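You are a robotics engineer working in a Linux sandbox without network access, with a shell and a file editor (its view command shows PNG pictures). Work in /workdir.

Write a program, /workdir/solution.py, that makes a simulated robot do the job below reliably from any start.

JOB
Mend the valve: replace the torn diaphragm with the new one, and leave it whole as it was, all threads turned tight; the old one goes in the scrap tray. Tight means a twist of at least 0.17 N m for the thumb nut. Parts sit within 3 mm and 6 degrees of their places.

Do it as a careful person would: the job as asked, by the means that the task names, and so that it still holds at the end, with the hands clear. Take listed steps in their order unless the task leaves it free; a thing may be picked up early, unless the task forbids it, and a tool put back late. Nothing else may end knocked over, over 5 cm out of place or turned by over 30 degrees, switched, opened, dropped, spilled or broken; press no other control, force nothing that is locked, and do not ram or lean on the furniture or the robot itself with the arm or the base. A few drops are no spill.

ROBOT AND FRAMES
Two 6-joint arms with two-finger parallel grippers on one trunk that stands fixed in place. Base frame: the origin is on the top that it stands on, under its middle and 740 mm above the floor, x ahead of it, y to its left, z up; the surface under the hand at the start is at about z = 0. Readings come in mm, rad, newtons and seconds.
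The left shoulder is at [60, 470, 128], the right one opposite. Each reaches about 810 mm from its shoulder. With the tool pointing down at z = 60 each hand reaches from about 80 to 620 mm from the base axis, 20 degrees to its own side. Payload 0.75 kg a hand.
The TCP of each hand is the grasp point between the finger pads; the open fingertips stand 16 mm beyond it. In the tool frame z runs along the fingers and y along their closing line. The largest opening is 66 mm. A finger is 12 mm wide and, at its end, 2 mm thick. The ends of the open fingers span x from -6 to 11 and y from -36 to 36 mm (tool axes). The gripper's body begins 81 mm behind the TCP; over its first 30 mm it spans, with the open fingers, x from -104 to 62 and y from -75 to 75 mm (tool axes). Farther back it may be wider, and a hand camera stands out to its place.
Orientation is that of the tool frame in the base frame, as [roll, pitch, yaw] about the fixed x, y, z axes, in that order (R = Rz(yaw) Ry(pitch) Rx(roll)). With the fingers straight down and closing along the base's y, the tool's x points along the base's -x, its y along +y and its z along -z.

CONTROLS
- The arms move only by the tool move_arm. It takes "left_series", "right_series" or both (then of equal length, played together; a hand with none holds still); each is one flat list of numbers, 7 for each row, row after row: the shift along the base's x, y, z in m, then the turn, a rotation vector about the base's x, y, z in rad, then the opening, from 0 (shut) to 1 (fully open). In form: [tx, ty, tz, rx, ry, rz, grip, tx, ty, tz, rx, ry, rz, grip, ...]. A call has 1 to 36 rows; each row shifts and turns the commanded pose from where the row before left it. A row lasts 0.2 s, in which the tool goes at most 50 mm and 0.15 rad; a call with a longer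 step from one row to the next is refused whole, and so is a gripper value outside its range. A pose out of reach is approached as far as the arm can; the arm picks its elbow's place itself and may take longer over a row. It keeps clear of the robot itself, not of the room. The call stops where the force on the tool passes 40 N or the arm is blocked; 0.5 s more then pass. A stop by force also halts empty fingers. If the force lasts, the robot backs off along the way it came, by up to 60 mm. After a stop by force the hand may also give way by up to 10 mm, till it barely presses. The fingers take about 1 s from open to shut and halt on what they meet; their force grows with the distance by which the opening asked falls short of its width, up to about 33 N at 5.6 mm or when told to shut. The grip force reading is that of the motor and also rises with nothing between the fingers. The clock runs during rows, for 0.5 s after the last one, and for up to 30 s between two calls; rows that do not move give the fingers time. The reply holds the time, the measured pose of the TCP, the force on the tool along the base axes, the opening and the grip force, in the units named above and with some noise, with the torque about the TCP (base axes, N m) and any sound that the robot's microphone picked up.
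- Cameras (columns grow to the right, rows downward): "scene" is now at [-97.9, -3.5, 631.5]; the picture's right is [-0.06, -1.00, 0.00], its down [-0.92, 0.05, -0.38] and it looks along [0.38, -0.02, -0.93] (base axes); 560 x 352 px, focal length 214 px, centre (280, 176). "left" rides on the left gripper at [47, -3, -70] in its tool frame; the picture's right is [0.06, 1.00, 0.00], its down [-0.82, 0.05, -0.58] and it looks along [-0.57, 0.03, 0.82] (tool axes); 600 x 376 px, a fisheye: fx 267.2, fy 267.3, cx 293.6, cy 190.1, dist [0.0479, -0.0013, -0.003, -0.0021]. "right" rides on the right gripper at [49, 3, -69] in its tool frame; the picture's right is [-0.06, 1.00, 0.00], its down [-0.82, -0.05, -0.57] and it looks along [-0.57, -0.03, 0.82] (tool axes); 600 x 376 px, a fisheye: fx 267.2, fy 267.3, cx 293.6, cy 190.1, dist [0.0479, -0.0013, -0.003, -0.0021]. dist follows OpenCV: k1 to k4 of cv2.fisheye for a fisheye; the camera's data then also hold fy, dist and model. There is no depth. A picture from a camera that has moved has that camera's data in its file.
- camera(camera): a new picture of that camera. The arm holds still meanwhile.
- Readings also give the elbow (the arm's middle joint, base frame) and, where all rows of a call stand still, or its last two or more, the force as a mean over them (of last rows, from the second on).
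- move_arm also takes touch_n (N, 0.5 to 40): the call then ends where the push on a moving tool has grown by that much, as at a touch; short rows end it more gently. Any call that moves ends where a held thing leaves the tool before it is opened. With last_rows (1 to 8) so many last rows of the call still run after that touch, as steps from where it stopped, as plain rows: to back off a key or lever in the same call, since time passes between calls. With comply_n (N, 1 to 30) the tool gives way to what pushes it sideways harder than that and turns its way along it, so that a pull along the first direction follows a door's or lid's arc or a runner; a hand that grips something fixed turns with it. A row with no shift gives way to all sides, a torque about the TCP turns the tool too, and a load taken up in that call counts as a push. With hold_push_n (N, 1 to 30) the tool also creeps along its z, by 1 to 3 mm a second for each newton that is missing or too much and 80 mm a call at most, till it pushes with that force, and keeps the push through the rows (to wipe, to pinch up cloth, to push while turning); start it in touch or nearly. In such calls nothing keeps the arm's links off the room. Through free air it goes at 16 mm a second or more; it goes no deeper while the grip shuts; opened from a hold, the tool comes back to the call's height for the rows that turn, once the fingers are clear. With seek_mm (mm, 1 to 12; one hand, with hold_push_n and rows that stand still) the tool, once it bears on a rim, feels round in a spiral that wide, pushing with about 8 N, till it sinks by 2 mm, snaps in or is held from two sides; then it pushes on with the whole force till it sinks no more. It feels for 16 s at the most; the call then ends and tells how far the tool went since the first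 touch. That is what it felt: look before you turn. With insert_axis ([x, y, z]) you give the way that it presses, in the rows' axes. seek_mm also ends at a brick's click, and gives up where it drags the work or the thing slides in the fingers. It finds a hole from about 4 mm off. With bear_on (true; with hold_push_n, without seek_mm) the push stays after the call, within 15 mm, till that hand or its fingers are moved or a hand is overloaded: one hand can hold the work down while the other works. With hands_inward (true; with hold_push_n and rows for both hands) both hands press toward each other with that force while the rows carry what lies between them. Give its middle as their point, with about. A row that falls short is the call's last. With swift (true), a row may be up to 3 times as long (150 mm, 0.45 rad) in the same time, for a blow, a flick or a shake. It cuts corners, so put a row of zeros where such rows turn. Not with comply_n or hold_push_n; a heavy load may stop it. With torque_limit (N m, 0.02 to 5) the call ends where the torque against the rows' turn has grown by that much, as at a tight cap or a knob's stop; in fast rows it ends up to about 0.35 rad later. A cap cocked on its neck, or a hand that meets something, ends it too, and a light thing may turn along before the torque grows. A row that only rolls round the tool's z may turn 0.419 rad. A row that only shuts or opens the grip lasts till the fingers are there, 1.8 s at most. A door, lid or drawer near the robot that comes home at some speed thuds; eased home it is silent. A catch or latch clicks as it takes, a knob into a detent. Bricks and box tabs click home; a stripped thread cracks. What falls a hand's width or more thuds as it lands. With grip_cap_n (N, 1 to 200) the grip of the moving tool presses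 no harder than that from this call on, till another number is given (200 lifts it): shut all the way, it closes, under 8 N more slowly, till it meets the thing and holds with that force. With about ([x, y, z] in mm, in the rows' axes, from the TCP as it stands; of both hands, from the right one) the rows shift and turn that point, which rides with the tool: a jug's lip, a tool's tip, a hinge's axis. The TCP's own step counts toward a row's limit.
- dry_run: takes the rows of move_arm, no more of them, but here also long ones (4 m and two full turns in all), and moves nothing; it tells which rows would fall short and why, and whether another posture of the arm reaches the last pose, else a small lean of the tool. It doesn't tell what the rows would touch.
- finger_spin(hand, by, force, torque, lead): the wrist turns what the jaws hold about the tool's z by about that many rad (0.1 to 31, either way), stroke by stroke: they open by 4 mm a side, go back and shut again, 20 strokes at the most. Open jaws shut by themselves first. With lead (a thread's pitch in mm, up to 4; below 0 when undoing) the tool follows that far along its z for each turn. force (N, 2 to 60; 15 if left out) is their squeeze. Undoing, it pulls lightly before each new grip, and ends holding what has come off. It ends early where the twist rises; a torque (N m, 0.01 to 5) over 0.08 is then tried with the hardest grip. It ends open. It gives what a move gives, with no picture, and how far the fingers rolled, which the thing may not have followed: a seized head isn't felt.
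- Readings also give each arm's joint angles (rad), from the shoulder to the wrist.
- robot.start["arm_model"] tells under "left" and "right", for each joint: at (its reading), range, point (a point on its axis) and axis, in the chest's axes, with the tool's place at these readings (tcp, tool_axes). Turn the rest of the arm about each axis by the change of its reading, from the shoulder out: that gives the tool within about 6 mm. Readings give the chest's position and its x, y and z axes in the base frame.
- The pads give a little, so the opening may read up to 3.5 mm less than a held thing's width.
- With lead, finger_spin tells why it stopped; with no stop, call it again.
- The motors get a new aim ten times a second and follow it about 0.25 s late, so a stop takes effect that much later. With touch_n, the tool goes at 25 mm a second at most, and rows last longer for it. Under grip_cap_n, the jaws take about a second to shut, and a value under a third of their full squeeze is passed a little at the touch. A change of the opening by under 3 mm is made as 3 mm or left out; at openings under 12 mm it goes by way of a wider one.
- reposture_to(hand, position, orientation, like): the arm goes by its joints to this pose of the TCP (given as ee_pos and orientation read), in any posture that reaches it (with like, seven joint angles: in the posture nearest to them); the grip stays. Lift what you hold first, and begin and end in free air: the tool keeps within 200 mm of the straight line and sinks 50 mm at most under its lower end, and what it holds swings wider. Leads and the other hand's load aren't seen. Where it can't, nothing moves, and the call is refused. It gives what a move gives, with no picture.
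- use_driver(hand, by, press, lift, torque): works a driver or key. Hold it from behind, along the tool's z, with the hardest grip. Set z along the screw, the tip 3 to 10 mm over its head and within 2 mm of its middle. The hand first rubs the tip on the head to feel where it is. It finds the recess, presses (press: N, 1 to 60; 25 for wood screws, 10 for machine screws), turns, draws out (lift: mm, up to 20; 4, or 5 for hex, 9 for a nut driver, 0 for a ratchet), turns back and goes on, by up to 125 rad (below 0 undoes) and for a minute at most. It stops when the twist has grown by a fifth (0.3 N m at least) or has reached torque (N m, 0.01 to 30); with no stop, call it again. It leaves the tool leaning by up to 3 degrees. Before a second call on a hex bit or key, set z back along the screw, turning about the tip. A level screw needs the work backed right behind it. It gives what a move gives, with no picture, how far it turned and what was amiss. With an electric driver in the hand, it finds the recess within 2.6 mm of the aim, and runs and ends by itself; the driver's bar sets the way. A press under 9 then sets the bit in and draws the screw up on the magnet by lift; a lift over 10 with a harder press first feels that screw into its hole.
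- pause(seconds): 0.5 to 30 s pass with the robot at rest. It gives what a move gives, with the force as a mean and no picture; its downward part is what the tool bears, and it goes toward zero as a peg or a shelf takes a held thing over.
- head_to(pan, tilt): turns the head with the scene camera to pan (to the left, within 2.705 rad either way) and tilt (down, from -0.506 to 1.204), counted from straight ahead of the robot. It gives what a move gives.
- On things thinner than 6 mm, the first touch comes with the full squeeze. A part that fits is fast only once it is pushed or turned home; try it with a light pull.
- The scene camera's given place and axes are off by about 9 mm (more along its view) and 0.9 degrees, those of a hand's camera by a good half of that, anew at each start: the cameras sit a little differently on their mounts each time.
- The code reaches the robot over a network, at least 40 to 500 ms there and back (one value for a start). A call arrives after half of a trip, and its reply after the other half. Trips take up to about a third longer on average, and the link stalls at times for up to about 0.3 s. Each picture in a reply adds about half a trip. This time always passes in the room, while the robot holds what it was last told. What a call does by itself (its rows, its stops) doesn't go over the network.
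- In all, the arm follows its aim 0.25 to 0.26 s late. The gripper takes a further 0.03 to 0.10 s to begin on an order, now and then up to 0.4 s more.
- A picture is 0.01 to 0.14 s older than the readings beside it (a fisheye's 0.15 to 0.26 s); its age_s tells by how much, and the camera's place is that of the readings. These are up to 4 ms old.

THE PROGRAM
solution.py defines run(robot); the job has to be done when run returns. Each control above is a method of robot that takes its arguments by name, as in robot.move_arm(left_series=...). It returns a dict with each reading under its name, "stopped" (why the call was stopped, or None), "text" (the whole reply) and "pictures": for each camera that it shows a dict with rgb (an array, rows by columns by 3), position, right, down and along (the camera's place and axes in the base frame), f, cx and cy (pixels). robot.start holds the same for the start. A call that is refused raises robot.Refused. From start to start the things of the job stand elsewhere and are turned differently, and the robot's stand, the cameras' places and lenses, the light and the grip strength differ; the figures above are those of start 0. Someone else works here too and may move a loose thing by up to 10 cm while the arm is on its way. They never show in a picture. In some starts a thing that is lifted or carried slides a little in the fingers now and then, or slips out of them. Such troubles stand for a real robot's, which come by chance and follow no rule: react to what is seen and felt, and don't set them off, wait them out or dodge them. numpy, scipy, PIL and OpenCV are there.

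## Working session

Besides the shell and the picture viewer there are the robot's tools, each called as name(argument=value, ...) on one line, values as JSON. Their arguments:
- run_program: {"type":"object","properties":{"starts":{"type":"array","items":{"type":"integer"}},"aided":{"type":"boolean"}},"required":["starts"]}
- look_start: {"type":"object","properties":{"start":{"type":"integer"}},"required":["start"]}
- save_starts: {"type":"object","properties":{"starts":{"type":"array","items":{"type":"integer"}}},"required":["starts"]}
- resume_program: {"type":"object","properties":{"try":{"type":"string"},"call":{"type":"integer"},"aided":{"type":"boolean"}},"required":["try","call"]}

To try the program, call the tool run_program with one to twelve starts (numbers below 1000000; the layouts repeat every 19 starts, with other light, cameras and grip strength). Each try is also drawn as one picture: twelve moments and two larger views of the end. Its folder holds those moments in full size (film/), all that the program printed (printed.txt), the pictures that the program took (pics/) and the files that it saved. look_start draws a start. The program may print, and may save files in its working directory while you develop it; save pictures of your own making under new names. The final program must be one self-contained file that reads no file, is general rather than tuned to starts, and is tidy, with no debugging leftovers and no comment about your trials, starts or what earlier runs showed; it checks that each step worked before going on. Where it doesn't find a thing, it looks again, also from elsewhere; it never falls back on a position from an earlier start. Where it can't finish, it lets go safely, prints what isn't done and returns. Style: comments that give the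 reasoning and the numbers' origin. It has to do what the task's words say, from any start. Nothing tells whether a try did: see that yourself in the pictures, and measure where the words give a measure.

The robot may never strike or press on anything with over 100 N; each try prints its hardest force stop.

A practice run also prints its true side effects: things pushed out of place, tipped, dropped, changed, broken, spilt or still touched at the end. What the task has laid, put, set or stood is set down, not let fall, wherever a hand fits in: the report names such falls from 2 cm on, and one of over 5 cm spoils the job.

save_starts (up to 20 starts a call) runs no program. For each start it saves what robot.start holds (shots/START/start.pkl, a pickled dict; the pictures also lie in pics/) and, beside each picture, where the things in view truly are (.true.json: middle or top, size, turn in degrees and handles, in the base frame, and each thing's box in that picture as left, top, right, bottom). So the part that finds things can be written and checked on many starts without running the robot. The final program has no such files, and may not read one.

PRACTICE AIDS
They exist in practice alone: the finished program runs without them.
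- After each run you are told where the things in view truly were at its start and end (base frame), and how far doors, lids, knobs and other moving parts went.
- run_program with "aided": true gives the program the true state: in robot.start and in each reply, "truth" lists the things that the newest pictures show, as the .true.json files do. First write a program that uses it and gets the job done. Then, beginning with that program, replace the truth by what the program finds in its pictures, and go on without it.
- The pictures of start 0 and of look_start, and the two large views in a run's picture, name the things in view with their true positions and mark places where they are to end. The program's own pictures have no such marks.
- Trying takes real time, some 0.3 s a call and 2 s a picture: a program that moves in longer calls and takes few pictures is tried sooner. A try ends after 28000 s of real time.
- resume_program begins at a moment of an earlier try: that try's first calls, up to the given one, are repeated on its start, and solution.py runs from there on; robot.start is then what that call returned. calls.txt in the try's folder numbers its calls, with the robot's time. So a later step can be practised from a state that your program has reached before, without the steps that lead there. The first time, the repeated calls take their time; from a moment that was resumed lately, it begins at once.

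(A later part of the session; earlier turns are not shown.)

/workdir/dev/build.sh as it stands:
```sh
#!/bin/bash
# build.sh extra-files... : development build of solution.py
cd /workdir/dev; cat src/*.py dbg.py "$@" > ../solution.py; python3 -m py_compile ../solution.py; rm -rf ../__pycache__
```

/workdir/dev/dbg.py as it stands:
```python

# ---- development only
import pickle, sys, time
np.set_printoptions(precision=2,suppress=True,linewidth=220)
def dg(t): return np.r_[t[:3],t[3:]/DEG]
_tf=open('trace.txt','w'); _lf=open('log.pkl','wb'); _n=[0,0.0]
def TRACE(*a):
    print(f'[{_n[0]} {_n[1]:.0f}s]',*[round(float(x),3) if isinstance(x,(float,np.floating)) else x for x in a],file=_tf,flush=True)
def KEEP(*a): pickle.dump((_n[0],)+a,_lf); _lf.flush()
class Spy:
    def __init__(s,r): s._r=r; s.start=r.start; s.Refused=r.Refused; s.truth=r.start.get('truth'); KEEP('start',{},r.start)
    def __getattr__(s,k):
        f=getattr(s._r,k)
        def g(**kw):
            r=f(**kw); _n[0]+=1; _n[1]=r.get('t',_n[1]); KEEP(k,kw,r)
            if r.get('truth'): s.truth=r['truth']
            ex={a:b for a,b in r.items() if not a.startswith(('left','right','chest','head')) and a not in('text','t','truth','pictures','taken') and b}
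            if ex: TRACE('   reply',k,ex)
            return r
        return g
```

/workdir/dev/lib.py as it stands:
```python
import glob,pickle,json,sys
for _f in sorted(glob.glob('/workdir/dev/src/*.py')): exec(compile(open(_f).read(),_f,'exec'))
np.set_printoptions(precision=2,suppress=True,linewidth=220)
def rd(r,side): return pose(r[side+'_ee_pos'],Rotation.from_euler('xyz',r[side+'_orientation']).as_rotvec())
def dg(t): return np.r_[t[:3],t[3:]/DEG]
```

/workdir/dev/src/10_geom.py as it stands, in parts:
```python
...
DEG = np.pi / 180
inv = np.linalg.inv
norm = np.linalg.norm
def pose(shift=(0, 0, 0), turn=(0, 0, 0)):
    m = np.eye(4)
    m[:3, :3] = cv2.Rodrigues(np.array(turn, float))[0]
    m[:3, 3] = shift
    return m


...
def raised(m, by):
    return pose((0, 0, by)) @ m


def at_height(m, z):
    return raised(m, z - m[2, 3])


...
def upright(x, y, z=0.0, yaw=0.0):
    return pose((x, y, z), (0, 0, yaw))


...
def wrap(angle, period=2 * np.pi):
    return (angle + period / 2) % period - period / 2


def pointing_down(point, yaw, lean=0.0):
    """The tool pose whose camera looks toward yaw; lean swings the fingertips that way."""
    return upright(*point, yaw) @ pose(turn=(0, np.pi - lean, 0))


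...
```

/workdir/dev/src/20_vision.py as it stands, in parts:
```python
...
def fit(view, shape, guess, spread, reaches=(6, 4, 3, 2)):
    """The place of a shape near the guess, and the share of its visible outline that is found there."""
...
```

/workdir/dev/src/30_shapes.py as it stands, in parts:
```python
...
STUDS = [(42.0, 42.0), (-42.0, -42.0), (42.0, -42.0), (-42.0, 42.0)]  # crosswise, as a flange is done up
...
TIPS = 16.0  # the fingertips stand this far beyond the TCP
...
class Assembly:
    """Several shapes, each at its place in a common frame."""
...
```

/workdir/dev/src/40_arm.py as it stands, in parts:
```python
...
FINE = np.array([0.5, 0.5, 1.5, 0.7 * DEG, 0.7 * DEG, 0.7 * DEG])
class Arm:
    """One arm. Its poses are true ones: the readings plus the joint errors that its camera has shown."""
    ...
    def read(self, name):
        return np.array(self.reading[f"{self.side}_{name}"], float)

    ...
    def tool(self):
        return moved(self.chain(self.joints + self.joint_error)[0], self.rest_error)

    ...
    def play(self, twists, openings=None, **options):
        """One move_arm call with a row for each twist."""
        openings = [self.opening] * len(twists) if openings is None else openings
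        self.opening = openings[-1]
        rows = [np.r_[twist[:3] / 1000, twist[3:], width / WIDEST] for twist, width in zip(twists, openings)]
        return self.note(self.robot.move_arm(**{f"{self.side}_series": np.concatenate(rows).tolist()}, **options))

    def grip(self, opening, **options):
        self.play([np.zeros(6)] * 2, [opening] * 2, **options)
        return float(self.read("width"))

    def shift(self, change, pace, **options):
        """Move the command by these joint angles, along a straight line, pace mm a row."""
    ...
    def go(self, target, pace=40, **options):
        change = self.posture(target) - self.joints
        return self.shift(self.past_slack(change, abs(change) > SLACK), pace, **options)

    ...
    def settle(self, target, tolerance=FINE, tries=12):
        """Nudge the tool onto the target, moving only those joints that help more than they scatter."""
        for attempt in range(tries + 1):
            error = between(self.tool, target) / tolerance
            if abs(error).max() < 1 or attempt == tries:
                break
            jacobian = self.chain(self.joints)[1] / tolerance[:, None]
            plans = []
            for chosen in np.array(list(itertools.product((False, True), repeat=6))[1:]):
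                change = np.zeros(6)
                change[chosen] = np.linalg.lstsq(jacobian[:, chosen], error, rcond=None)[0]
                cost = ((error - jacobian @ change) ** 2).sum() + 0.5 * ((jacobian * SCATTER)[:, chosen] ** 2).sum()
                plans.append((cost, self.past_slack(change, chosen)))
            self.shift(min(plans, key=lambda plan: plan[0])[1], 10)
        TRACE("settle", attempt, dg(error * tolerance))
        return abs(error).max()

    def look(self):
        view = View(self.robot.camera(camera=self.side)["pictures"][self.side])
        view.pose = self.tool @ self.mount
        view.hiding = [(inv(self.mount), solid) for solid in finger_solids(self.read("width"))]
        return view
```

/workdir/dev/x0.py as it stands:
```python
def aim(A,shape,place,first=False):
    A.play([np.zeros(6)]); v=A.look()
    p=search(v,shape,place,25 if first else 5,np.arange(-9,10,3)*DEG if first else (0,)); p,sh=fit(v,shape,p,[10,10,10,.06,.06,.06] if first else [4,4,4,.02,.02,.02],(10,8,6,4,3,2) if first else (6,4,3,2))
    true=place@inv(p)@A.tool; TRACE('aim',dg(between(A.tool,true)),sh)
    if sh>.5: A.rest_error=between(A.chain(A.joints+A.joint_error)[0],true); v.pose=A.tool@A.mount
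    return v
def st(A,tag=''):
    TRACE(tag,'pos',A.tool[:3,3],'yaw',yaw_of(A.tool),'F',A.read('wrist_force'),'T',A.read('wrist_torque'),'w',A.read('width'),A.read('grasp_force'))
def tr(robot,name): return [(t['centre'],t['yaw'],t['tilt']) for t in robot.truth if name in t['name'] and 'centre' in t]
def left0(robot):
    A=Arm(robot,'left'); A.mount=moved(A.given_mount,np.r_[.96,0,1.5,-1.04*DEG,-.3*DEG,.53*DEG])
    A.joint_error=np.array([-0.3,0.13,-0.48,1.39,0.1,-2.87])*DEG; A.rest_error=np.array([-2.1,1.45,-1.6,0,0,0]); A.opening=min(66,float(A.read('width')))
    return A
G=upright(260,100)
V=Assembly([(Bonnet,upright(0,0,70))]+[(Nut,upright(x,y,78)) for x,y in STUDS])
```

```bash
cd /workdir; f=$(ls -d runs/* | tail -1)/trace.txt; head -18 $f; grep NUT $f; tail -8 $f
```

```text
[3 2s] aim [-0.54 -0.53  0.32 -0.24  0.11  0.38] 0.867
[4 5s] settle 0 [ 0.82 -0.64 -2.54  0.28 -0.47  0.27]
[6 6s] aim [-0.4   0.9  -0.39  0.47  0.11 -0.02] 0.834
[7 7s]  pos [215.92 141.63 107.61] yaw -1.981 F [-7.9 12.6 16.6] T [-0.89 -0.72  0.13] w 38.2 0.1
[9 9s]    reply move_arm {'stopped': 'stopped in row 1 (left hand): the force on the tool passed its limit at 42 N (the readings are from after the stop); the commanded pose is now the measured one', 'stops so far': '1, the hardest at 42 N', 'stopped in row 1 (left hand)': 'the force on the tool passed its limit at 42 N (the readings are from after the stop); the commanded pose is now the measured one'}
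[10 10s]    reply move_arm {'stops so far': '1, the hardest at 42 N'}
[11 11s]    reply move_arm {'stops so far': '1, the hardest at 42 N'}
[12 12s]    reply move_arm {'stops so far': '1, the hardest at 42 N'}
[13 12s]    reply move_arm {'stops so far': '1, the hardest at 42 N'}
[14 13s]    reply move_arm {'stopped': 'stopped in row 1 (left hand): the force on the tool passed its limit at 41 N (the readings are from after the stop); the commanded pose is now the measured one', 'stops so far': '2, the hardest at 42 N', 'stopped in row 1 (left hand)': 'the force on the tool passed its limit at 41 N (the readings are from after the stop); the commanded pose is now the measured one'}
[15 14s]    reply move_arm {'stops so far': '2, the hardest at 42 N'}
[16 15s]    reply move_arm {'stops so far': '2, the hardest at 42 N'}
[17 16s]    reply move_arm {'stops so far': '2, the hardest at 42 N'}
[18 16s]    reply move_arm {'stops so far': '2, the hardest at 42 N'}
[19 18s]    reply move_arm {'stopped': 'stopped in row 1 (left hand): the force on the tool passed its limit at 40 N (the readings are from after the stop); the commanded pose is now the measured one', 'stops so far': '3, the hardest at 42 N', 'stopped in row 1 (left hand)': 'the force on the tool passed its limit at 40 N (the readings are from after the stop); the commanded pose is now the measured one'}
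[19 18s] settle 12 [ 4.21  1.44 -4.04  0.04  0.31 -0.09]
[20 20s]    reply move_arm {'stops so far': '3, the hardest at 42 N'}
[20 20s] stroke 0 pos [219.4  142.83 103.9 ] yaw 0.406 F [1.2 3.5 0.9] T [-0.32 -0.23 -0.05] w 22.2 32.8
[22 21s] NUT 0 [217.99 142.12  78.46] 0.574 ([218.0, 142.0, 86.0], 46.0, 0)
[38 42s] NUT 1 [218.05 142.16  78.12] 0.727 ([218.0, 142.0, 86.0], 133.0, 0)
[54 66s] NUT 2 [217.93 142.25  79.18] 0.744 ([218.0, 142.0, 87.0], -73.0, 0)
[70 89s] NUT 3 [218.   142.    79.18] 0.0 ([218.0, 142.0, 86.0], -116.0, 0)
[86 109s] NUT 4 [217.94 142.31  79.79] 0.688 ([218.0, 142.0, 87.0], -43.0, 0)
[102 130s] NUT 5 [217.91 142.36  79.97] 0.68 ([218.0, 142.0, 87.0], 71.0, 0)
[109 138s] NUT 6 [217.84 142.19  80.07] 0.571 ([218.0, 142.0, 87.0], 84.0, 0)
[125 159s] NUT 7 [217.88 141.99  78.92] 0.702 ([218.0, 142.0, 87.0], 175.0, 0)
[141 187s] NUT 8 [218.   142.    78.92] 0.0 ([218.0, 142.0, 87.0], 20.0, 0)
[146 194s] NUT 9 [217.86 142.34  80.86] 0.646 ([218.0, 142.0, 87.0], -90.0, 0)
[151 201s] NUT 10 [217.85 142.18  81.82] 0.542 ([218.0, 142.0, 88.0], 42.0, 0)
[167 222s] NUT 11 [218.09 142.27  80.19] 0.609 ([218.0, 142.0, 88.0], 132.0, 0)
[183 247s] NUT 12 [217.92 142.36  82.53] 0.612 ([218.0, 142.0, 89.0], -3.0, 0)
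[199 272s] NUT 13 [218.37 142.13  82.47] 0.419 ([218.0, 142.0, 88.0], -176.0, 0)
[206 280s] NUT 14 [217.94 142.29  83.42] 0.571 ([218.0, 142.0, 89.0], 86.0, 0)
[222 301s] NUT 15 [217.83 142.35  83.5 ] 0.583 ([218.0, 142.0, 89.0], 171.0, 0)
[238 318s] NUT 16 [217.99 142.46  84.25] 0.604 ([218.0, 142.0, 90.0], -180.0, 0)
[254 335s] NUT 17 [217.94 142.41  85.49] 0.635 ([218.0, 142.0, 91.0], -159.0, 0)
[270 356s] NUT 18 [218.54 142.29  83.83] 0.617 ([218.0, 142.0, 92.0], -49.0, 1)
[269 356s]    reply move_arm {'stops so far': '121, the hardest at 58 N'}
[270 356s] aim [ 0.8   1.44 -1.37 -0.6  -0.79  0.17] 0.758
[270 356s] NUT 18 [218.54 142.29  83.83] 0.617 ([218.0, 142.0, 92.0], -49.0, 1)
[271 358s]    reply move_arm {'stops so far': '121, the hardest at 58 N'}
[271 358s]  pos [221.61 149.32 118.2 ] yaw 1.935 F [ 0.  -0.8 -2. ] T [-0.07 -0.01  0.02] w 22.2 32.7
[272 359s]    reply move_arm {'stops so far': '121, the hardest at 58 N'}
[273 359s] aim [-0.02  0.02  0.34  0.66  0.09 -0.24] 0.78
[273 359s] ([221.0, 147.0, 103.0], -48.0, 1)
```

```bash
cd /workdir/dev; python3 - <<'EOF'
import re
s=open('src/40_arm.py').read()
s=s.replace('''            self.shift(min(plans, key=lambda plan: plan[0])[1], 10)
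''','''            # Free joints show up to 7 N of friction; more means that the hand bears on something.
            if self.shift(min(plans, key=lambda plan: plan[0])[1], 10) or norm(self.read("wrist_force")) > 12:
                break
''')
open('src/40_arm.py','w').write(s)
s=open('dbg.py').read()
s=s.replace("('left','right','chest','head')","('left','right','chest','head','stops so','stopped in')")
open('dbg.py','w').write(s)
EOF
cat > x1.py <<'EOF'
def roll(a):
    n=int(abs(a)/0.41)+1; return [np.r_[0,0,0,0,0,a/n]]*n
def run(robot):
    robot=Spy(robot); A=left0(robot); B=Arm(robot,'right')
    A.opening=30; A.go(pointing_down((250,20,270),0)); B.go(pointing_down((250,-90,280),1.57,0.95)); A.play([np.zeros(6)]); B.look()
    A.go(pointing_down((250,20,270),-1.57)); B.go(pointing_down((250,-120,270),1.57,0.95)); A.play([np.zeros(6)]); B.look()
    A.go(pointing_down((250,20,270),1.57)); A.play([np.zeros(6)]); B.look()
    B.go(pointing_down((300,-400,300),0.2))
    yaw=-45*DEG
    A.go(pointing_down((218,142,200),yaw)); aim(A,V,G,True); A.opening=34
    yaw-=0.8
    A.go(pointing_down((218,142,125),yaw)); A.settle(pointing_down((218,142,122),yaw),FINE*3); aim(A,V,G)
    t=pointing_down((218,142,100),yaw); A.go(t,8); st(A)
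    V3=Assembly(V.members[:4]); z=78; Z=np.zeros(6)
    for k in range(36):
        A.settle(pointing_down((218,142,z+22),yaw),FINE*2)
        A.play([Z]+roll(1.6)+[Z],[0]*6); st(A,f'stroke {k}')
        if A.reading['stopped']: break
        v=aim(A,V3,G); p,sh=fit(v,Nut,upright(218,142,z),[.3,.3,3,.005,.005,.005]); TRACE('NUT',k,p[:3,3],sh,tr(robot,'nut')[0]); 
        if tr(robot,'nut')[0][0][2]>96: break
        z=p[2,3]
        A.play([Z]+roll(-1.6),[32]*5)
    A.go(raised(A.tool,15),5,touch_n=10); st(A); v=aim(A,V3,G); TRACE(tr(robot,'nut')[0])
EOF
./build.sh x0.py x1.py
```

```text
(no output)
```

run_program(starts=[0], aided=true)

```text
start 0: the program ran to its end; ended at 191 s after 168 calls; force stops 0; side effects: none; picture: runs/007_start0/film.png
truly, at the start (base frame, mm): new diaphragm middle [143.0, 216.0, 12.0], turned 10.0 degrees; valve bonnet middle [260.0, 100.0, 106.0], turned -90.0 degrees; thumb nut middle [218.0, 142.0, 85.0], turned -90.0 degrees; thumb nut middle [302.0, 142.0, 85.0], turned -90.0 degrees; thumb nut middle [218.0, 58.0, 85.0], turned -90.0 degrees; thumb nut middle [302.0, 58.0, 85.0], turned -90.0 degrees; scrap tray top [227.0, -143.0, 4.0], turned -54.0 degrees; leaflet middle [495.0, 97.0, 133.0], turned -92.0 degrees
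truly, at the end (base frame, mm): new diaphragm middle [143.0, 216.0, 12.0], turned 10.0 degrees; valve bonnet middle [260.0, 100.0, 106.0], turned -90.0 degrees; thumb nut middle [218.0, 142.0, 91.0], turned -93.0 degrees; thumb nut middle [302.0, 142.0, 86.0], turned -90.0 degrees; thumb nut middle [218.0, 58.0, 86.0], turned -90.0 degrees; thumb nut middle [302.0, 58.0, 85.0], turned -90.0 degrees; scrap tray top [227.0, -143.0, 4.0], turned -54.0 degrees; leaflet middle [495.0, 97.0, 133.0], turned -92.0 degrees; scrap tray middle [227.0, -143.0, 11.0], turned -54.0 degrees
```

```bash
cd /workdir; f=$(ls -d runs/* | tail -1)/trace.txt; head -16 $f; grep NUT $f; grep settle $f | awk '{printf $4" "}'; tail -4 $f
```

```text
[15 27s] aim [-1.34 -1.13  0.18  0.   -0.1   0.37] 0.905
[17 29s] settle 1 [-0.11 -0.22  0.01 -0.17 -0.55  0.15]
[19 30s] aim [ 0.6   0.97 -0.24  0.09  0.52 -0.04] 0.765
[20 32s]  pos [219.66 142.6   99.53] yaw -1.574 F [0.4 0.8 1.2] T [0.11 0.07 0.  ] w 34.0 0.0
[21 32s] settle 1 [ 0.46  0.49  1.08  0.06  0.22 -0.03]
[22 34s] stroke 0 pos [217.91 141.53  98.95] yaw 0.001 F [-0.7  3.2  3. ] T [-0.4  -0.12 -0.02] w 23.8 33.1
[24 35s] aim [ 0.77 -0.89 -0.39 -0.07 -0.61  0.15] 0.832
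[24 35s] NUT 0 [218.02 141.93  78.09] 0.585 ([218.0, 142.0, 86.0], 1.0, 0)
[27 40s] settle 2 [ 0.48  0.22 -2.42  0.57  0.16  0.23]
[28 42s] stroke 1 pos [216.81 140.84 102.23] yaw 0.005 F [ 0.3 -1.9  2.3] T [-0.15 -0.09 -0.07] w 23.8 32.5
[30 42s] aim [ 0.1   0.14  0.08 -0.08 -0.11 -0.04] 0.788
[30 42s] NUT 1 [218.03 141.87  78.1 ] 0.642 ([218.0, 142.0, 86.0], 93.0, 0)
[32 45s] settle 1 [ 0.98 -0.2   2.05 -0.2  -0.15  0.55]
[33 47s] stroke 2 pos [216.25 140.9   99.12] yaw -0.001 F [ 0.4 -1.2 -4.8] T [-0.32 -0.06 -0.07] w 23.2 32.9
[35 48s] aim [ 0.05 -0.04 -0.49  0.1  -0.16  0.01] 0.83
[35 48s] NUT 2 [218.09 141.96  78.19] 0.615 ([218.0, 142.0, 86.0], -171.0, 0)
[24 35s] NUT 0 [218.02 141.93  78.09] 0.585 ([218.0, 142.0, 86.0], 1.0, 0)
[30 42s] NUT 1 [218.03 141.87  78.1 ] 0.642 ([218.0, 142.0, 86.0], 93.0, 0)
[35 48s] NUT 2 [218.09 141.96  78.19] 0.615 ([218.0, 142.0, 86.0], -171.0, 0)
[42 55s] NUT 3 [217.94 142.    78.74] 0.542 ([218.0, 142.0, 87.0], -72.0, 0)
[47 61s] NUT 4 [217.96 142.19  78.63] 0.596 ([218.0, 142.0, 87.0], 20.0, 0)
[53 67s] NUT 5 [217.9  141.99  79.37] 0.542 ([218.0, 142.0, 87.0], 112.0, 0)
[59 74s] NUT 6 [217.96 141.99  79.33] 0.583 ([218.0, 142.0, 87.0], -158.0, 0)
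[66 82s] NUT 7 [218.02 141.95  79.56] 0.583 ([218.0, 142.0, 88.0], -67.0, 0)
[72 88s] NUT 8 [217.89 142.01  79.89] 0.583 ([218.0, 142.0, 88.0], 23.0, 0)
[77 93s] NUT 9 [217.97 142.02  80.13] 0.583 ([218.0, 142.0, 88.0], 113.0, 0)
[82 98s] NUT 10 [217.95 142.09  80.29] 0.625 ([218.0, 142.0, 88.0], -158.0, 0)
[89 105s] NUT 11 [217.96 142.02  80.51] 0.583 ([218.0, 142.0, 89.0], -67.0, 0)
[97 114s] NUT 12 [217.95 141.97  80.79] 0.583 ([218.0, 142.0, 89.0], 24.0, 0)
[104 121s] NUT 13 [218.   142.2   81.22] 0.6 ([218.0, 142.0, 89.0], 114.0, 0)
[109 126s] NUT 14 [217.97 141.74  81.49] 0.583 ([218.0, 142.0, 89.0], -157.0, 0)
[118 135s] NUT 15 [217.96 141.98  81.71] 0.583 ([218.0, 142.0, 90.0], -67.0, 0)
[125 142s] NUT 16 [217.91 141.97  81.78] 0.604 ([218.0, 142.0, 90.0], 25.0, 0)
[130 148s] NUT 17 [218.02 142.01  82.1 ] 0.62 ([218.0, 142.0, 90.0], 113.0, 0)
[134 152s] NUT 18 [217.98 141.93  82.52] 0.583 ([218.0, 142.0, 90.0], -157.0, 0)
[141 159s] NUT 19 [217.99 141.96  82.8 ] 0.604 ([218.0, 142.0, 91.0], -67.0, 0)
[147 166s] NUT 20 [217.98 142.09  82.92] 0.583 ([218.0, 142.0, 91.0], 23.0, 0)
[153 173s] NUT 21 [218.06 142.01  83.11] 0.653 ([218.0, 142.0, 91.0], 115.0, 0)
[159 180s] NUT 22 [217.94 142.07  83.73] 0.625 ([218.0, 142.0, 91.0], -156.0, 0)
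[163 185s] NUT 23 [218.02 142.47  86.18] 0.633 ([218.0, 143.0, 94.0], -65.0, 0)
1 1 2 1 3 1 2 2 3 2 1 1 3 4 3 1 5 3 1 0 3 2 2 2 0 0 [165 189s] stroke 24 pos [201.49 141.96 107.39] yaw -0.014 F [ 0.4 -0.3  0.8] T [ 0.09  0.03 -0.04] w 0.0 24.6
[166 190s]  pos [201.01 143.08 114.09] yaw -0.013 F [ 0.4 -0.4 -2.1] T [-0.07  0.    0.02] w 0.0 24.5
[168 191s] aim [ 0.34 -0.17 -0.99 -0.03 -0.25  0.12] 0.75
[168 191s] ([218.0, 142.0, 91.0], -93.0, 0)
```

```bash
cd /workdir/dev; tail -9 ../runs/007_start0/trace.txt | head -6; cat >> lib.py <<'EOF'
def load(run):
    import os
    d=sorted(glob.glob(f'/workdir/runs/{run}*'))[0] if not os.path.isdir(f'/workdir/runs/{run}') else f'/workdir/runs/{run}'
    f=open(d+'/log.pkl','rb'); L=[]
    while True:
        try: L.append(pickle.load(f))
        except Exception: return L
def TRACE(*a): pass
def br(x,g=0.7): return (255*(x/255.)**g).astype(np.uint8)
def grid(ims,cols,out='/workdir/m.png'):
    ims=list(ims)
    while len(ims)%cols: ims.append(ims[0]*0)
    cv2.imwrite(out,np.vstack([np.hstack(ims[i:i+cols]) for i in range(0,len(ims),cols)])[...,::-1])
EOF
python3 - <<'EOF'
from lib import *
L=load('007')
for e in L:
    if 161<=e[0]<=165 and e[1]=='move_arm': print(e[0],e[3]['left_ee_pos'],e[3]['left_orientation'],e[3]['left_width'],np.array(e[2]['left_series']).reshape(-1,7).sum(0))
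P=[e[3]['pictures']['right']['rgb'] for e in L if e[1]=='camera' and e[2]['camera']=='right']
grid([cv2.resize(br(p[::-1,::-1][:,150:450],.55),None,fx=2,fy=2,interpolation=cv2.INTER_CUBIC) for p in P],3)
EOF
```

```text
[161 184s] stroke 23 pos [216.2  141.55 109.05] yaw 0.006 F [-0.4 -4.4 -3.7] T [-0.08  0.   -0.01] w 22.2 33.1
[163 185s] aim [-0.4  -0.14  0.39 -0.25  0.02  0.11] 0.779
[163 185s] NUT 23 [218.02 142.47  86.18] 0.633 ([218.0, 143.0, 94.0], -65.0, 0)
[164 187s] settle 0 [ 0.54 -0.69  2.54  0.33 -0.36 -0.43]
[165 189s]    reply move_arm {'stopped': 'stopped in row 6 (left hand): the held thing left the tool; the commanded pose is now the measured one'}
[165 189s] stroke 24 pos [201.49 141.96 107.39] yaw -0.014 F [ 0.4 -0.3  0.8] T [ 0.09  0.03 -0.04] w 0.0 24.6
161 [219.4, 143.9, 109.7] [3.119, 0.007, -3.105] 22.2 [0.  0.  0.  0.  0.  1.6 0. ]
162 [219.4, 143.9, 109.7] [3.119, 0.007, -3.103] 22.2 [0. 0. 0. 0. 0. 0. 0.]
164 [221.0, 145.2, 105.9] [3.133, -0.014, 1.592] 32.2 [ 0.    0.    0.    0.    0.   -1.6   2.42]
165 [205.2, 144.5, 107.6] [3.102, -0.018, -3.126] 0.0 [0.  0.  0.  0.  0.  1.6 0. ]
```

View /workdir/m.png

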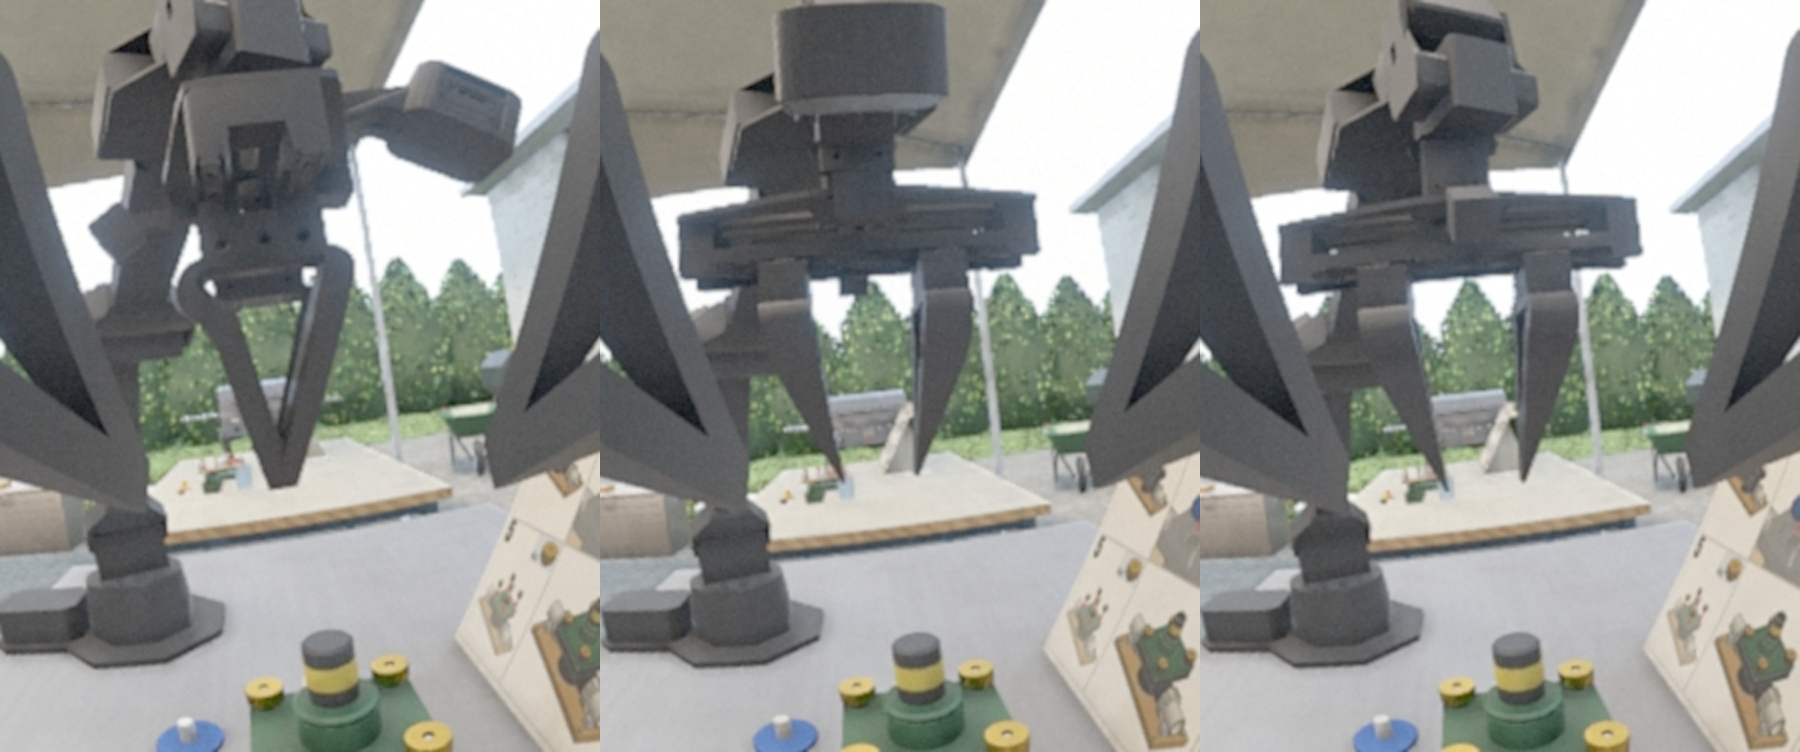

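```bash
cd /workdir/dev; cat >> x0.py <<'EOF'
Z=np.zeros(6)
def roll(a):
    n=int(abs(a)/0.41)+1; return [np.r_[0,0,0,0,0,a/n]]*n
def over(p,yaw,x=3.0): return pointing_down(p,yaw)@pose((-x,0,-TIPS))
def travel(A,t,z=165):
    if A.tool[2,3]<z-5: A.go(at_height(A.tool,z),25)
    A.go(at_height(t,z))
EOF
cat > x1.py <<'EOF'
def run(robot):
    robot=Spy(robot); A=left0(robot)
    A.go(pointing_down((218,142,200),-45*DEG)); aim(A,V,G,True); S=78*DEG
    spots=[(40,300),(40,230),(110,290),(40,160)]
    for i,(x,y) in enumerate(STUDS):
        mid=np.arctan2(-y,-x); mid=-70*DEG+wrap(mid+70*DEG); yaw=mid-S/2
        if i==2: yaw=-242*DEG; S=56*DEG
        else: S=78*DEG; yaw=mid-S/2
        x+=260;y+=100; A.opening=33
        Vk=Assembly([V.members[0]]+V.members[i+1:]); V3=Assembly([V.members[0]]+V.members[i+2:])
        travel(A,over((x,y,0),yaw),185); A.go(over((x,y,106),yaw,2.5),20); aim(A,Vk,G); A.settle(over((x,y,103),yaw,2.5),FINE*2)
        A.go(over((x,y,85),yaw,2.5),8); st(A); z=78
        for k in range(20):
            A.settle(over((x,y,z+7),yaw,2.5),FINE*2); st(A)
            tw=[Z]+roll(S)+[Z]+[Z]+roll(-S)+[Z]; n=len(tw)//2; op=[0]*n+[31]*n; m=3 if z<82.9 else 1
            A.play(tw*m,op*m); st(A,f'stroke {k}')
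            v=aim(A,V3,G); p,sh=fit(v,Nut,upright(x,y,z+.2*m),[.3,.3,3,.005,.005,.005]); TRACE('NUT',k,p[:3,3],sh,[t for t in tr(robot,'nut') if norm(np.array(t[0][:2])-(x,y))<9]); 
            if p[2,3]-z<0.1 and z>83.4: break
            z=p[2,3]
        A.settle(over((x,y,z+6),yaw),FINE*2); A.grip(0); st(A,'shut')
        A.go(raised(A.tool,18),5,touch_n=12); st(A,'lift'); v=aim(A,V3,G)
        p,sh=fit(v,Nut,A.tool@pose((3,0,22),(0,np.pi,0)),[2,2,3,.05,.05,.005]); h=inv(A.tool)@p; TRACE('HELD',h[:3,3],h[:3,2],sh)
        t=over((*spots[i],h[2,3]-TIPS),-90*DEG); travel(A,t,185); A.go(raised(t,20)); A.settle(raised(t,15),FINE*2); A.go(raised(t,-1),5); st(A,'down'); A.grip(34); A.go(raised(A.tool,40),15); A.play([Z]); A.look(); TRACE(tr(robot,'nut'))
    A.opening=45; t=over((260,100,118),-90*DEG); travel(A,t,185); aim(A,Assembly(V.members[:1]),G); TRACE(tr(robot,'bonnet')); A.settle(raised(t,35),FINE*2); A.go(t,10); A.settle(t); A.grip(0); st(A,'shut'); A.play([Z]); A.look()
    for k in range(3): A.go(raised(t,20*k+20),5); st(A); A.play([Z]); A.look(); TRACE(tr(robot,'bonnet'))
    t=over((110,120,48),-90*DEG); travel(A,t,200); A.go(raised(t,20)); A.settle(raised(t,15),FINE*2); A.go(raised(t,-1),5); st(A,'down'); A.grip(45); A.go(raised(A.tool,60),15); A.play([Z]); A.look(); TRACE(tr(robot,'bonnet'))
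    A.opening=66; A.go(at_height(A.tool,170))
    for yaw,d,z in ((-90,50,170),(-130,20,140),(-45,20,140),(0,50,130),(30,20,170),(-90,0,130)):
        yaw*=DEG; A.go(pointing_down((260-d*np.cos(yaw),100-d*np.sin(yaw),z),yaw)); A.play([Z]); v=A.look(); KEEP('pose',v.pose)
    TRACE(robot.truth)
EOF
./build.sh x0.py x1.py
```

```text
(no output)
```

run_program(starts=[0], aided=true)

```text
start 0: the program ran to its end; ended at 785 s after 589 calls; force stops 5, the hardest at 51 N; side effects: none; picture: runs/008_start0/film.png
truly, at the start (base frame, mm): new diaphragm middle [143.0, 216.0, 12.0], turned 10.0 degrees; valve bonnet middle [260.0, 100.0, 106.0], turned -90.0 degrees; thumb nut middle [218.0, 142.0, 85.0], turned -90.0 degrees; thumb nut middle [302.0, 142.0, 85.0], turned -90.0 degrees; thumb nut middle [218.0, 58.0, 85.0], turned -90.0 degrees; thumb nut middle [302.0, 58.0, 85.0], turned -90.0 degrees; scrap tray top [227.0, -143.0, 4.0], turned -54.0 degrees; leaflet middle [495.0, 97.0, 133.0], turned -92.0 degrees
truly, at the end (base frame, mm): new diaphragm middle [143.0, 216.0, 12.0], turned 10.0 degrees; valve bonnet middle [260.0, 100.0, 106.0], turned -90.0 degrees; thumb nut middle [218.0, 142.0, 91.0], turned -163.0 degrees; thumb nut middle [302.0, 142.0, 92.0], turned 38.0 degrees; thumb nut middle [234.0, 64.0, 90.0], turned -20.0 degrees; thumb nut middle [302.0, 58.0, 86.0], turned -90.0 degrees; scrap tray top [227.0, -143.0, 4.0], turned -54.0 degrees; leaflet middle [495.0, 97.0, 133.0], turned -92.0 degrees; scrap tray middle [227.0, -143.0, 11.0], turned -54.0 degrees
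```

```bash
cd /workdir; f=$(ls -d runs/* | tail -1)/trace.txt; grep -E 'stroke' $f | head -5; grep NUT $f | awk '{printf "%s:%s/%s ", $4, $(NF-6), $(NF-1)}'; echo; grep -E 'reply|HELD|shut|lift|down' $f; tail -14 $f
```

```text
[10 20s] stroke 0 pos [302.38 143.82  94.34] yaw -3.019 F [ 3.8 -1.6  2.1] T [0.04 0.   0.01] w 30.6 0.0
[15 33s] stroke 1 pos [301.07 140.66  98.37] yaw -3.03 F [ 1.3 -1.9  0. ] T [-0.02 -0.03  0.  ] w 31.3 0.0
[21 46s] stroke 2 pos [297.43 141.59  94.7 ] yaw -3.033 F [ 2.4 -2.6 -0.5] T [0.11 0.04 0.  ] w 31.3 0.0
[27 60s] stroke 3 pos [300.08 141.31  94.6 ] yaw -3.032 F [ 2.4 -0.9  1. ] T [ 0.06  0.03 -0.01] w 31.3 0.2
[34 74s] stroke 4 pos [300.79 140.1   96.36] yaw -3.029 F [ 1.7 -2.7  0.3] T [0.08 0.08 0.02] w 30.6 0.1
0:78.67]/121.0, 1:79.12]/-27.0, 2:79.99]/-172.0, 3:]/47.0, 4:81.15]/-89.0, 5:81.67]/137.0, 6:82.36]/7.0, 7:82.86]/-178.0, 8:83.47]/59.0, 9:83.72]/130.0, 10:83.86]/-166.0, 11:84.01]/-91.0, 12:NUT/0.069 13:NUT/0.051 14:90.07]/32.0, 15:]/39.0, 0:78.48]/124.0, 1:79.06]/-21.0, 2:79.34]/-178.0, 3:80.06]/45.0, 4:80.45]/-89.0, 5:81.53]/97.0, 6:81.93]/-41.0, 7:]/-177.0, 8:83.13]/47.0, 9:83.27]/123.0, 10:83.36]/-166.0, 11:83.74]/-89.0, 12:NUT/0.017 0:78.14]/-90.0, 1:78.11]/-90.0, 2:78.35]/-90.0, 3:78.15]/-90.0, 4:78.32]/-90.0, 5:78.14]/-90.0, 6:77.73]/-90.0, 7:77.94]/-90.0, 8:]/-90.0, 9:78.07]/-90.0, 10:78.28]/-90.0, 11:78.56]/-90.0, 12:77.88]/-90.0, 13:]/-90.0, 14:77.82]/-90.0, 15:77.38]/-90.0, 16:77.99]/-90.0, 17:77.98]/-90.0, 18:78.17]/-90.0, 19:78.02]/-90.0, 0:78.59]/126.0, 1:78.96]/-10.0, 2:80.36]/-140.0, 3:81.13]/96.0, 4:81.53]/-40.0, 5:82.01]/-166.0, 6:82.47]/62.0, 7:]/-75.0, 8:83.12]/5.0, 9:84.54]/82.0, 10:84.79]/151.0, 11:84.86]/-132.0, 
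[99 173s] shut pos [300.54 143.23 114.99] yaw -3.028 F [ 1.4 -0.5 -0.4] T [-0.01  0.04  0.02] w 0.0 25.8
[100 174s] lift pos [301.44 142.05 130.12] yaw -3.027 F [ 0.3 -0.3 -1.8] T [-0.09 -0.06  0.  ] w 0.0 26.1
[102 175s] HELD [ 3.49 -0.4  23.14] [-0.02 -0.03 -1.  ] 0.412
[107 183s] down pos [ 40.65 296.21  22.4 ] yaw -1.57 F [0.9 0.4 2.2] T [0.1  0.05 0.02] w 0.0 25.8
[199 343s] shut pos [222.23  57.92 107.9 ] yaw 0.108 F [-0.3  0.  -1.7] T [-0.07  0.    0.  ] w 0.0 25.9
[200 345s] lift pos [222.95  57.28 124.33] yaw 0.107 F [-0.4 -0.5 -0.8] T [-0.09 -0.01  0.  ] w 0.0 25.2
[202 346s] HELD [ 3.26  0.49 22.11] [ 0.  0. -1.] 0.118
[207 353s] down pos [ 39.65 226.55  22.  ] yaw -1.573 F [ 0.9 -0.5  2. ] T [ 0.11  0.01 -0.03] w 0.0 26.0
[432 561s] shut pos [311.92  65.42 109.22] yaw 2.016 F [ 2.4 -1.2  8.1] T [ 0.02  0.01 -0.03] w 0.0 26.4
[433 562s] lift pos [309.52  65.94 118.92] yaw 2.016 F [-0.3  0.9 -2.1] T [-0.1  -0.04  0.01] w 0.0 25.7
[435 563s] HELD [ 3.26 -0.04 22.93] [ 0.04 -0.01 -1.  ] 0.188
[442 575s] down pos [109.06 286.39  21.9 ] yaw -1.568 F [-0.5  0.2 -0.1] T [0.09 0.02 0.  ] w 0.0 25.7
[517 712s] shut pos [217.41 138.59 105.04] yaw -1.464 F [1.7 0.1 0.1] T [-0.02  0.    0.07] w 23.8 33.0
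[518 714s]    reply move_arm {'stopped': "stopped in row 3 (left hand): the force on the tool changed by as much as was asked; the commanded pose now lies on the row's line, as far along as the tool got"}
[518 714s] lift pos [217.41 138.59 105.04] yaw -1.464 F [ 1.2 -1.6 -1.3] T [0.11 0.03 0.  ] w 23.8 33.0
[520 714s] HELD [ 0.28  1.18 22.99] [ 0.06 -0.01 -1.  ] 0.577
[521 716s]    reply move_arm {'stopped': 'stopped in row 4 (left hand): the held thing left the tool; the commanded pose is now the measured one'}
[525 721s] down pos [ 41.11 156.84  22.47] yaw -1.571 F [-0.3  0.8  1.4] T [ 0.07 -0.01  0.02] w 0.0 23.3
[550 743s] shut pos [258.74  97.28 132.  ] yaw -1.572 F [ 1.3 -2.  -0.5] T [0.03 0.1  0.02] w 29.2 32.7
[556 748s]    reply move_arm {'stopped': 'stopped in row 2 (left hand): the force on the tool passed its limit at 45 N (the readings are from after the stop); the commanded pose is now the measured one'}
[559 750s]    reply move_arm {'stopped': 'stopped in row 8 (left hand): the force on the tool passed its limit at 46 N (the readings are from after the stop); the commanded pose is now the measured one'}
[562 753s]    reply move_arm {'stopped': 'stopped in row 3 (left hand): the force on the tool passed its limit at 49 N (the readings are from after the stop); the commanded pose is now the measured one'}
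[563 754s]    reply move_arm {'stopped': 'stopped in row 3 (left hand): the force on the tool passed its limit at 51 N (the readings are from after the stop); the commanded pose is now the measured one'}
[564 755s]    reply move_arm {'stopped': 'stopped in row 4 (left hand): the force on the tool passed its limit at 45 N (the readings are from after the stop); the commanded pose is now the measured one'}
[565 757s]    reply move_arm {'stopped': 'stopped in row 6 (left hand): the held thing left the tool; the commanded pose is now the measured one'}
[566 762s] down pos [112.09 116.64  63.63] yaw -1.574 F [-0.7  0.   1.2] T [ 0.08  0.01 -0.01] w 0.0 26.0
[556 748s]    reply move_arm {'stopped': 'stopped in row 2 (left hand): the force on the tool passed its limit at 45 N (the readings are from after the stop); the commanded pose is now the measured one'}
[556 748s]  pos [260.59  95.99 135.68] yaw -1.571 F [-1.6  3.7  5.4] T [ 0.02 -0.01  0.01] w 29.2 33.3
[558 748s] [([261.0, 99.0, 108.0], -90.0, 3)]
[559 750s]    reply move_arm {'stopped': 'stopped in row 8 (left hand): the force on the tool passed its limit at 46 N (the readings are from after the stop); the commanded pose is now the measured one'}
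[559 750s]  pos [260.94  97.31 139.45] yaw -1.573 F [-2.4  4.3  7.7] T [0.01 0.   0.03] w 29.2 32.8
[561 751s] [([261.0, 99.0, 108.0], -90.0, 3)]
[562 753s]    reply move_arm {'stopped': 'stopped in row 3 (left hand): the force on the tool passed its limit at 49 N (the readings are from after the stop); the commanded pose is now the measured one'}
[563 754s]    reply move_arm {'stopped': 'stopped in row 3 (left hand): the force on the tool passed its limit at 51 N (the readings are from after the stop); the commanded pose is now the measured one'}
[564 755s]    reply move_arm {'stopped': 'stopped in row 4 (left hand): the force on the tool passed its limit at 45 N (the readings are from after the stop); the commanded pose is now the measured one'}
[565 757s]    reply move_arm {'stopped': 'stopped in row 6 (left hand): the held thing left the tool; the commanded pose is now the measured one'}
[565 757s] settle 0 [-147.72    7.44  -60.2     1.94    3.4    -6.07]
[566 762s] down pos [112.09 116.64  63.63] yaw -1.574 F [-0.7  0.   1.2] T [ 0.08  0.01 -0.01] w 0.0 26.0
[570 766s] [([260.0, 100.0, 106.0], -90.0, 0)]
[589 785s] [{'name': 'new diaphragm', 'centre': [143.0, 216.0, 12.0], 'size': [58.0, 58.0, 24.0], 'yaw': 10.0, 'tilt': 0, 'foot_top_z': [0.0, 24.0]}, {'name': 'valve bonnet', 'centre': [260.0, 100.0, 106.0], 'size': [108.0, 108.0, 72.0], 'yaw': -90.0, 'tilt': 0, 'foot_top_z': [70.0, 142.0]}, {'name': 'thumb nut', 'centre': [218.0, 142.0, 91.0], 'size': [25.0, 25.0, 15.0], 'yaw': -163.0, 'tilt': 0, 'foot_top_z': [84.0, 99.0]}, {'name': 'thumb nut', 'centre': [302.0, 142.0, 92.0], 'size': [25.0, 25.0, 15.0], 'yaw': 38.0, 'tilt': 0, 'foot_top_z': [84.0, 99.0]}, {'name': 'thumb nut', 'centre': [234.0, 64.0, 90.0], 'size': [25.0, 25.0, 15.0], 'yaw': -20.0, 'tilt': 90, 'foot_top_z':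 [73.0, 106.0]}, {'name': 'thumb nut', 'centre': [302.0, 58.0, 86.0], 'size': [25.0, 25.0, 15.0], 'yaw': -90.0, 'tilt': 0, 'foot_top_z': [78.0, 93.0]}, {'name': 'scrap tray', 'top': [227.0, -143.0, 4.0], 'size': [104.0, 104.0], 'yaw': -54.0}, {'name': 'leaflet', 'centre': [495.0, 97.0, 133.0], 'size': [420.0, 193.0, 265.0], 'yaw': -92.0, 'tilt': 0, 'foot_top_z': [0.0, 265.0]}, {'name': 'scrap tray', 'centre': [227.0, -143.0, 11.0], 'size': [120.0, 120.0, 22.0], 'yaw': -54.0, 'tilt': 0, 'foot_top_z': [0.0, 22.0]}]
```

```bash
cd /workdir/dev; f=../runs/008_start0/trace.txt; awk -F'[][ ]' '$2>=74 && $2<=94' $f | grep -v reply | cut -c1-150; awk -F'[][ ]' '$2>=212 && $2<=232' $f | cut -c1-150; python3 - <<'EOF'
from lib import *
L=load('008')
C=[e for e in L if e[1]=='camera']
sel=[min(C,key=lambda e:abs(e[0]-n)) for n in (12,76,82,88,230,515)]
print([e[0] for e in sel])
grid([cv2.resize(br(e[3]['pictures']['left']['rgb'][::-1,::-1][60:340,100:500]),None,fx=1.5,fy=1.5,interpolation=cv2.INTER_CUBIC) for e in sel],3)
EOF
```

```text
[75 145s] settle 2 [ 0.42 -0.35  0.54 -0.14 -0.47  0.15]
[75 145s]  pos [299.1  142.09 106.47] yaw -3.039 F [-0.5 -0.5 -1.8] T [-0.01 -0.06  0.01] w 30.8 0.0
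[76 148s] stroke 12 pos [298.57 141.8  110.68] yaw -3.035 F [-1.6  1.6  2.6] T [0.17 0.09 0.03] w 31.0 1.8
[78 149s] aim [ 0.11  0.09  0.19  0.07 -0.12  0.09] 0.814
[78 149s] NUT 12 [301.93 141.98  86.77] 0.069 []
[78 149s] settle 0 [ 0.64 -0.26 -1.11 -0.06 -0.22 -0.21]
[78 149s]  pos [298.88 142.   110.88] yaw -3.033 F [-1.1  1.9  3. ] T [0.19 0.08 0.01] w 31.0 1.9
[79 153s] stroke 13 pos [298.77 144.19 108.34] yaw -3.029 F [-2.2  4.5  1.1] T [0.21 0.07 0.03] w 32.2 3.6
[81 153s] aim [-0.01  0.05 -0.25 -0.02  0.13  0.04] 0.789
[81 153s] NUT 13 [301.93 142.24  89.29] 0.051 []
[86 158s] settle 5 [ 0.94 -0.32  1.76  0.3   0.11  0.14]
[86 158s]  pos [298.57 142.06 110.52] yaw -3.039 F [2.9 0.6 1.3] T [0.02 0.   0.04] w 31.6 1.7
[87 161s] stroke 14 pos [294.33 141.94 110.01] yaw -3.044 F [1.  1.7 0.5] T [ 0.14 -0.02  0.03] w 31.0 0.9
[89 162s] aim [-0.06 -0.06 -0.44 -0.02  0.06 -0.09] 0.776
[89 162s] NUT 14 [302.12 142.41  90.07] 0.034 [([300.0, 149.0, 92.0], 32.0, 60)]
[92 165s] settle 3 [-0.87 -0.28 -0.7   0.11  0.24 -0.33]
[92 165s]  pos [300.38 142.02 113.77] yaw -3.031 F [ 1.2 -1.  -0.9] T [-0.09 -0.04  0.02] w 30.8 0.1
[93 168s] stroke 15 pos [301.05 142.42 113.13] yaw -3.031 F [ 1.9 -1.7 -1.3] T [ 0.05  0.03 -0.01] w 31.0 0.0
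[216 366s] aim [ 0.57  0.72 -0.2   0.66 -0.24  0.15] 0.808
[228 376s] settle 12 [-5.3  -5.09 -4.95  0.1  -1.22  2.82]
[229 377s]  pos [306.46  64.48 120.18] yaw 2.015 F [-0.4 -1.3  1.1] T [0.06 0.02 0.  ] w 34.0 0.0
[12, 78, 81, 89, 216, 512]
```

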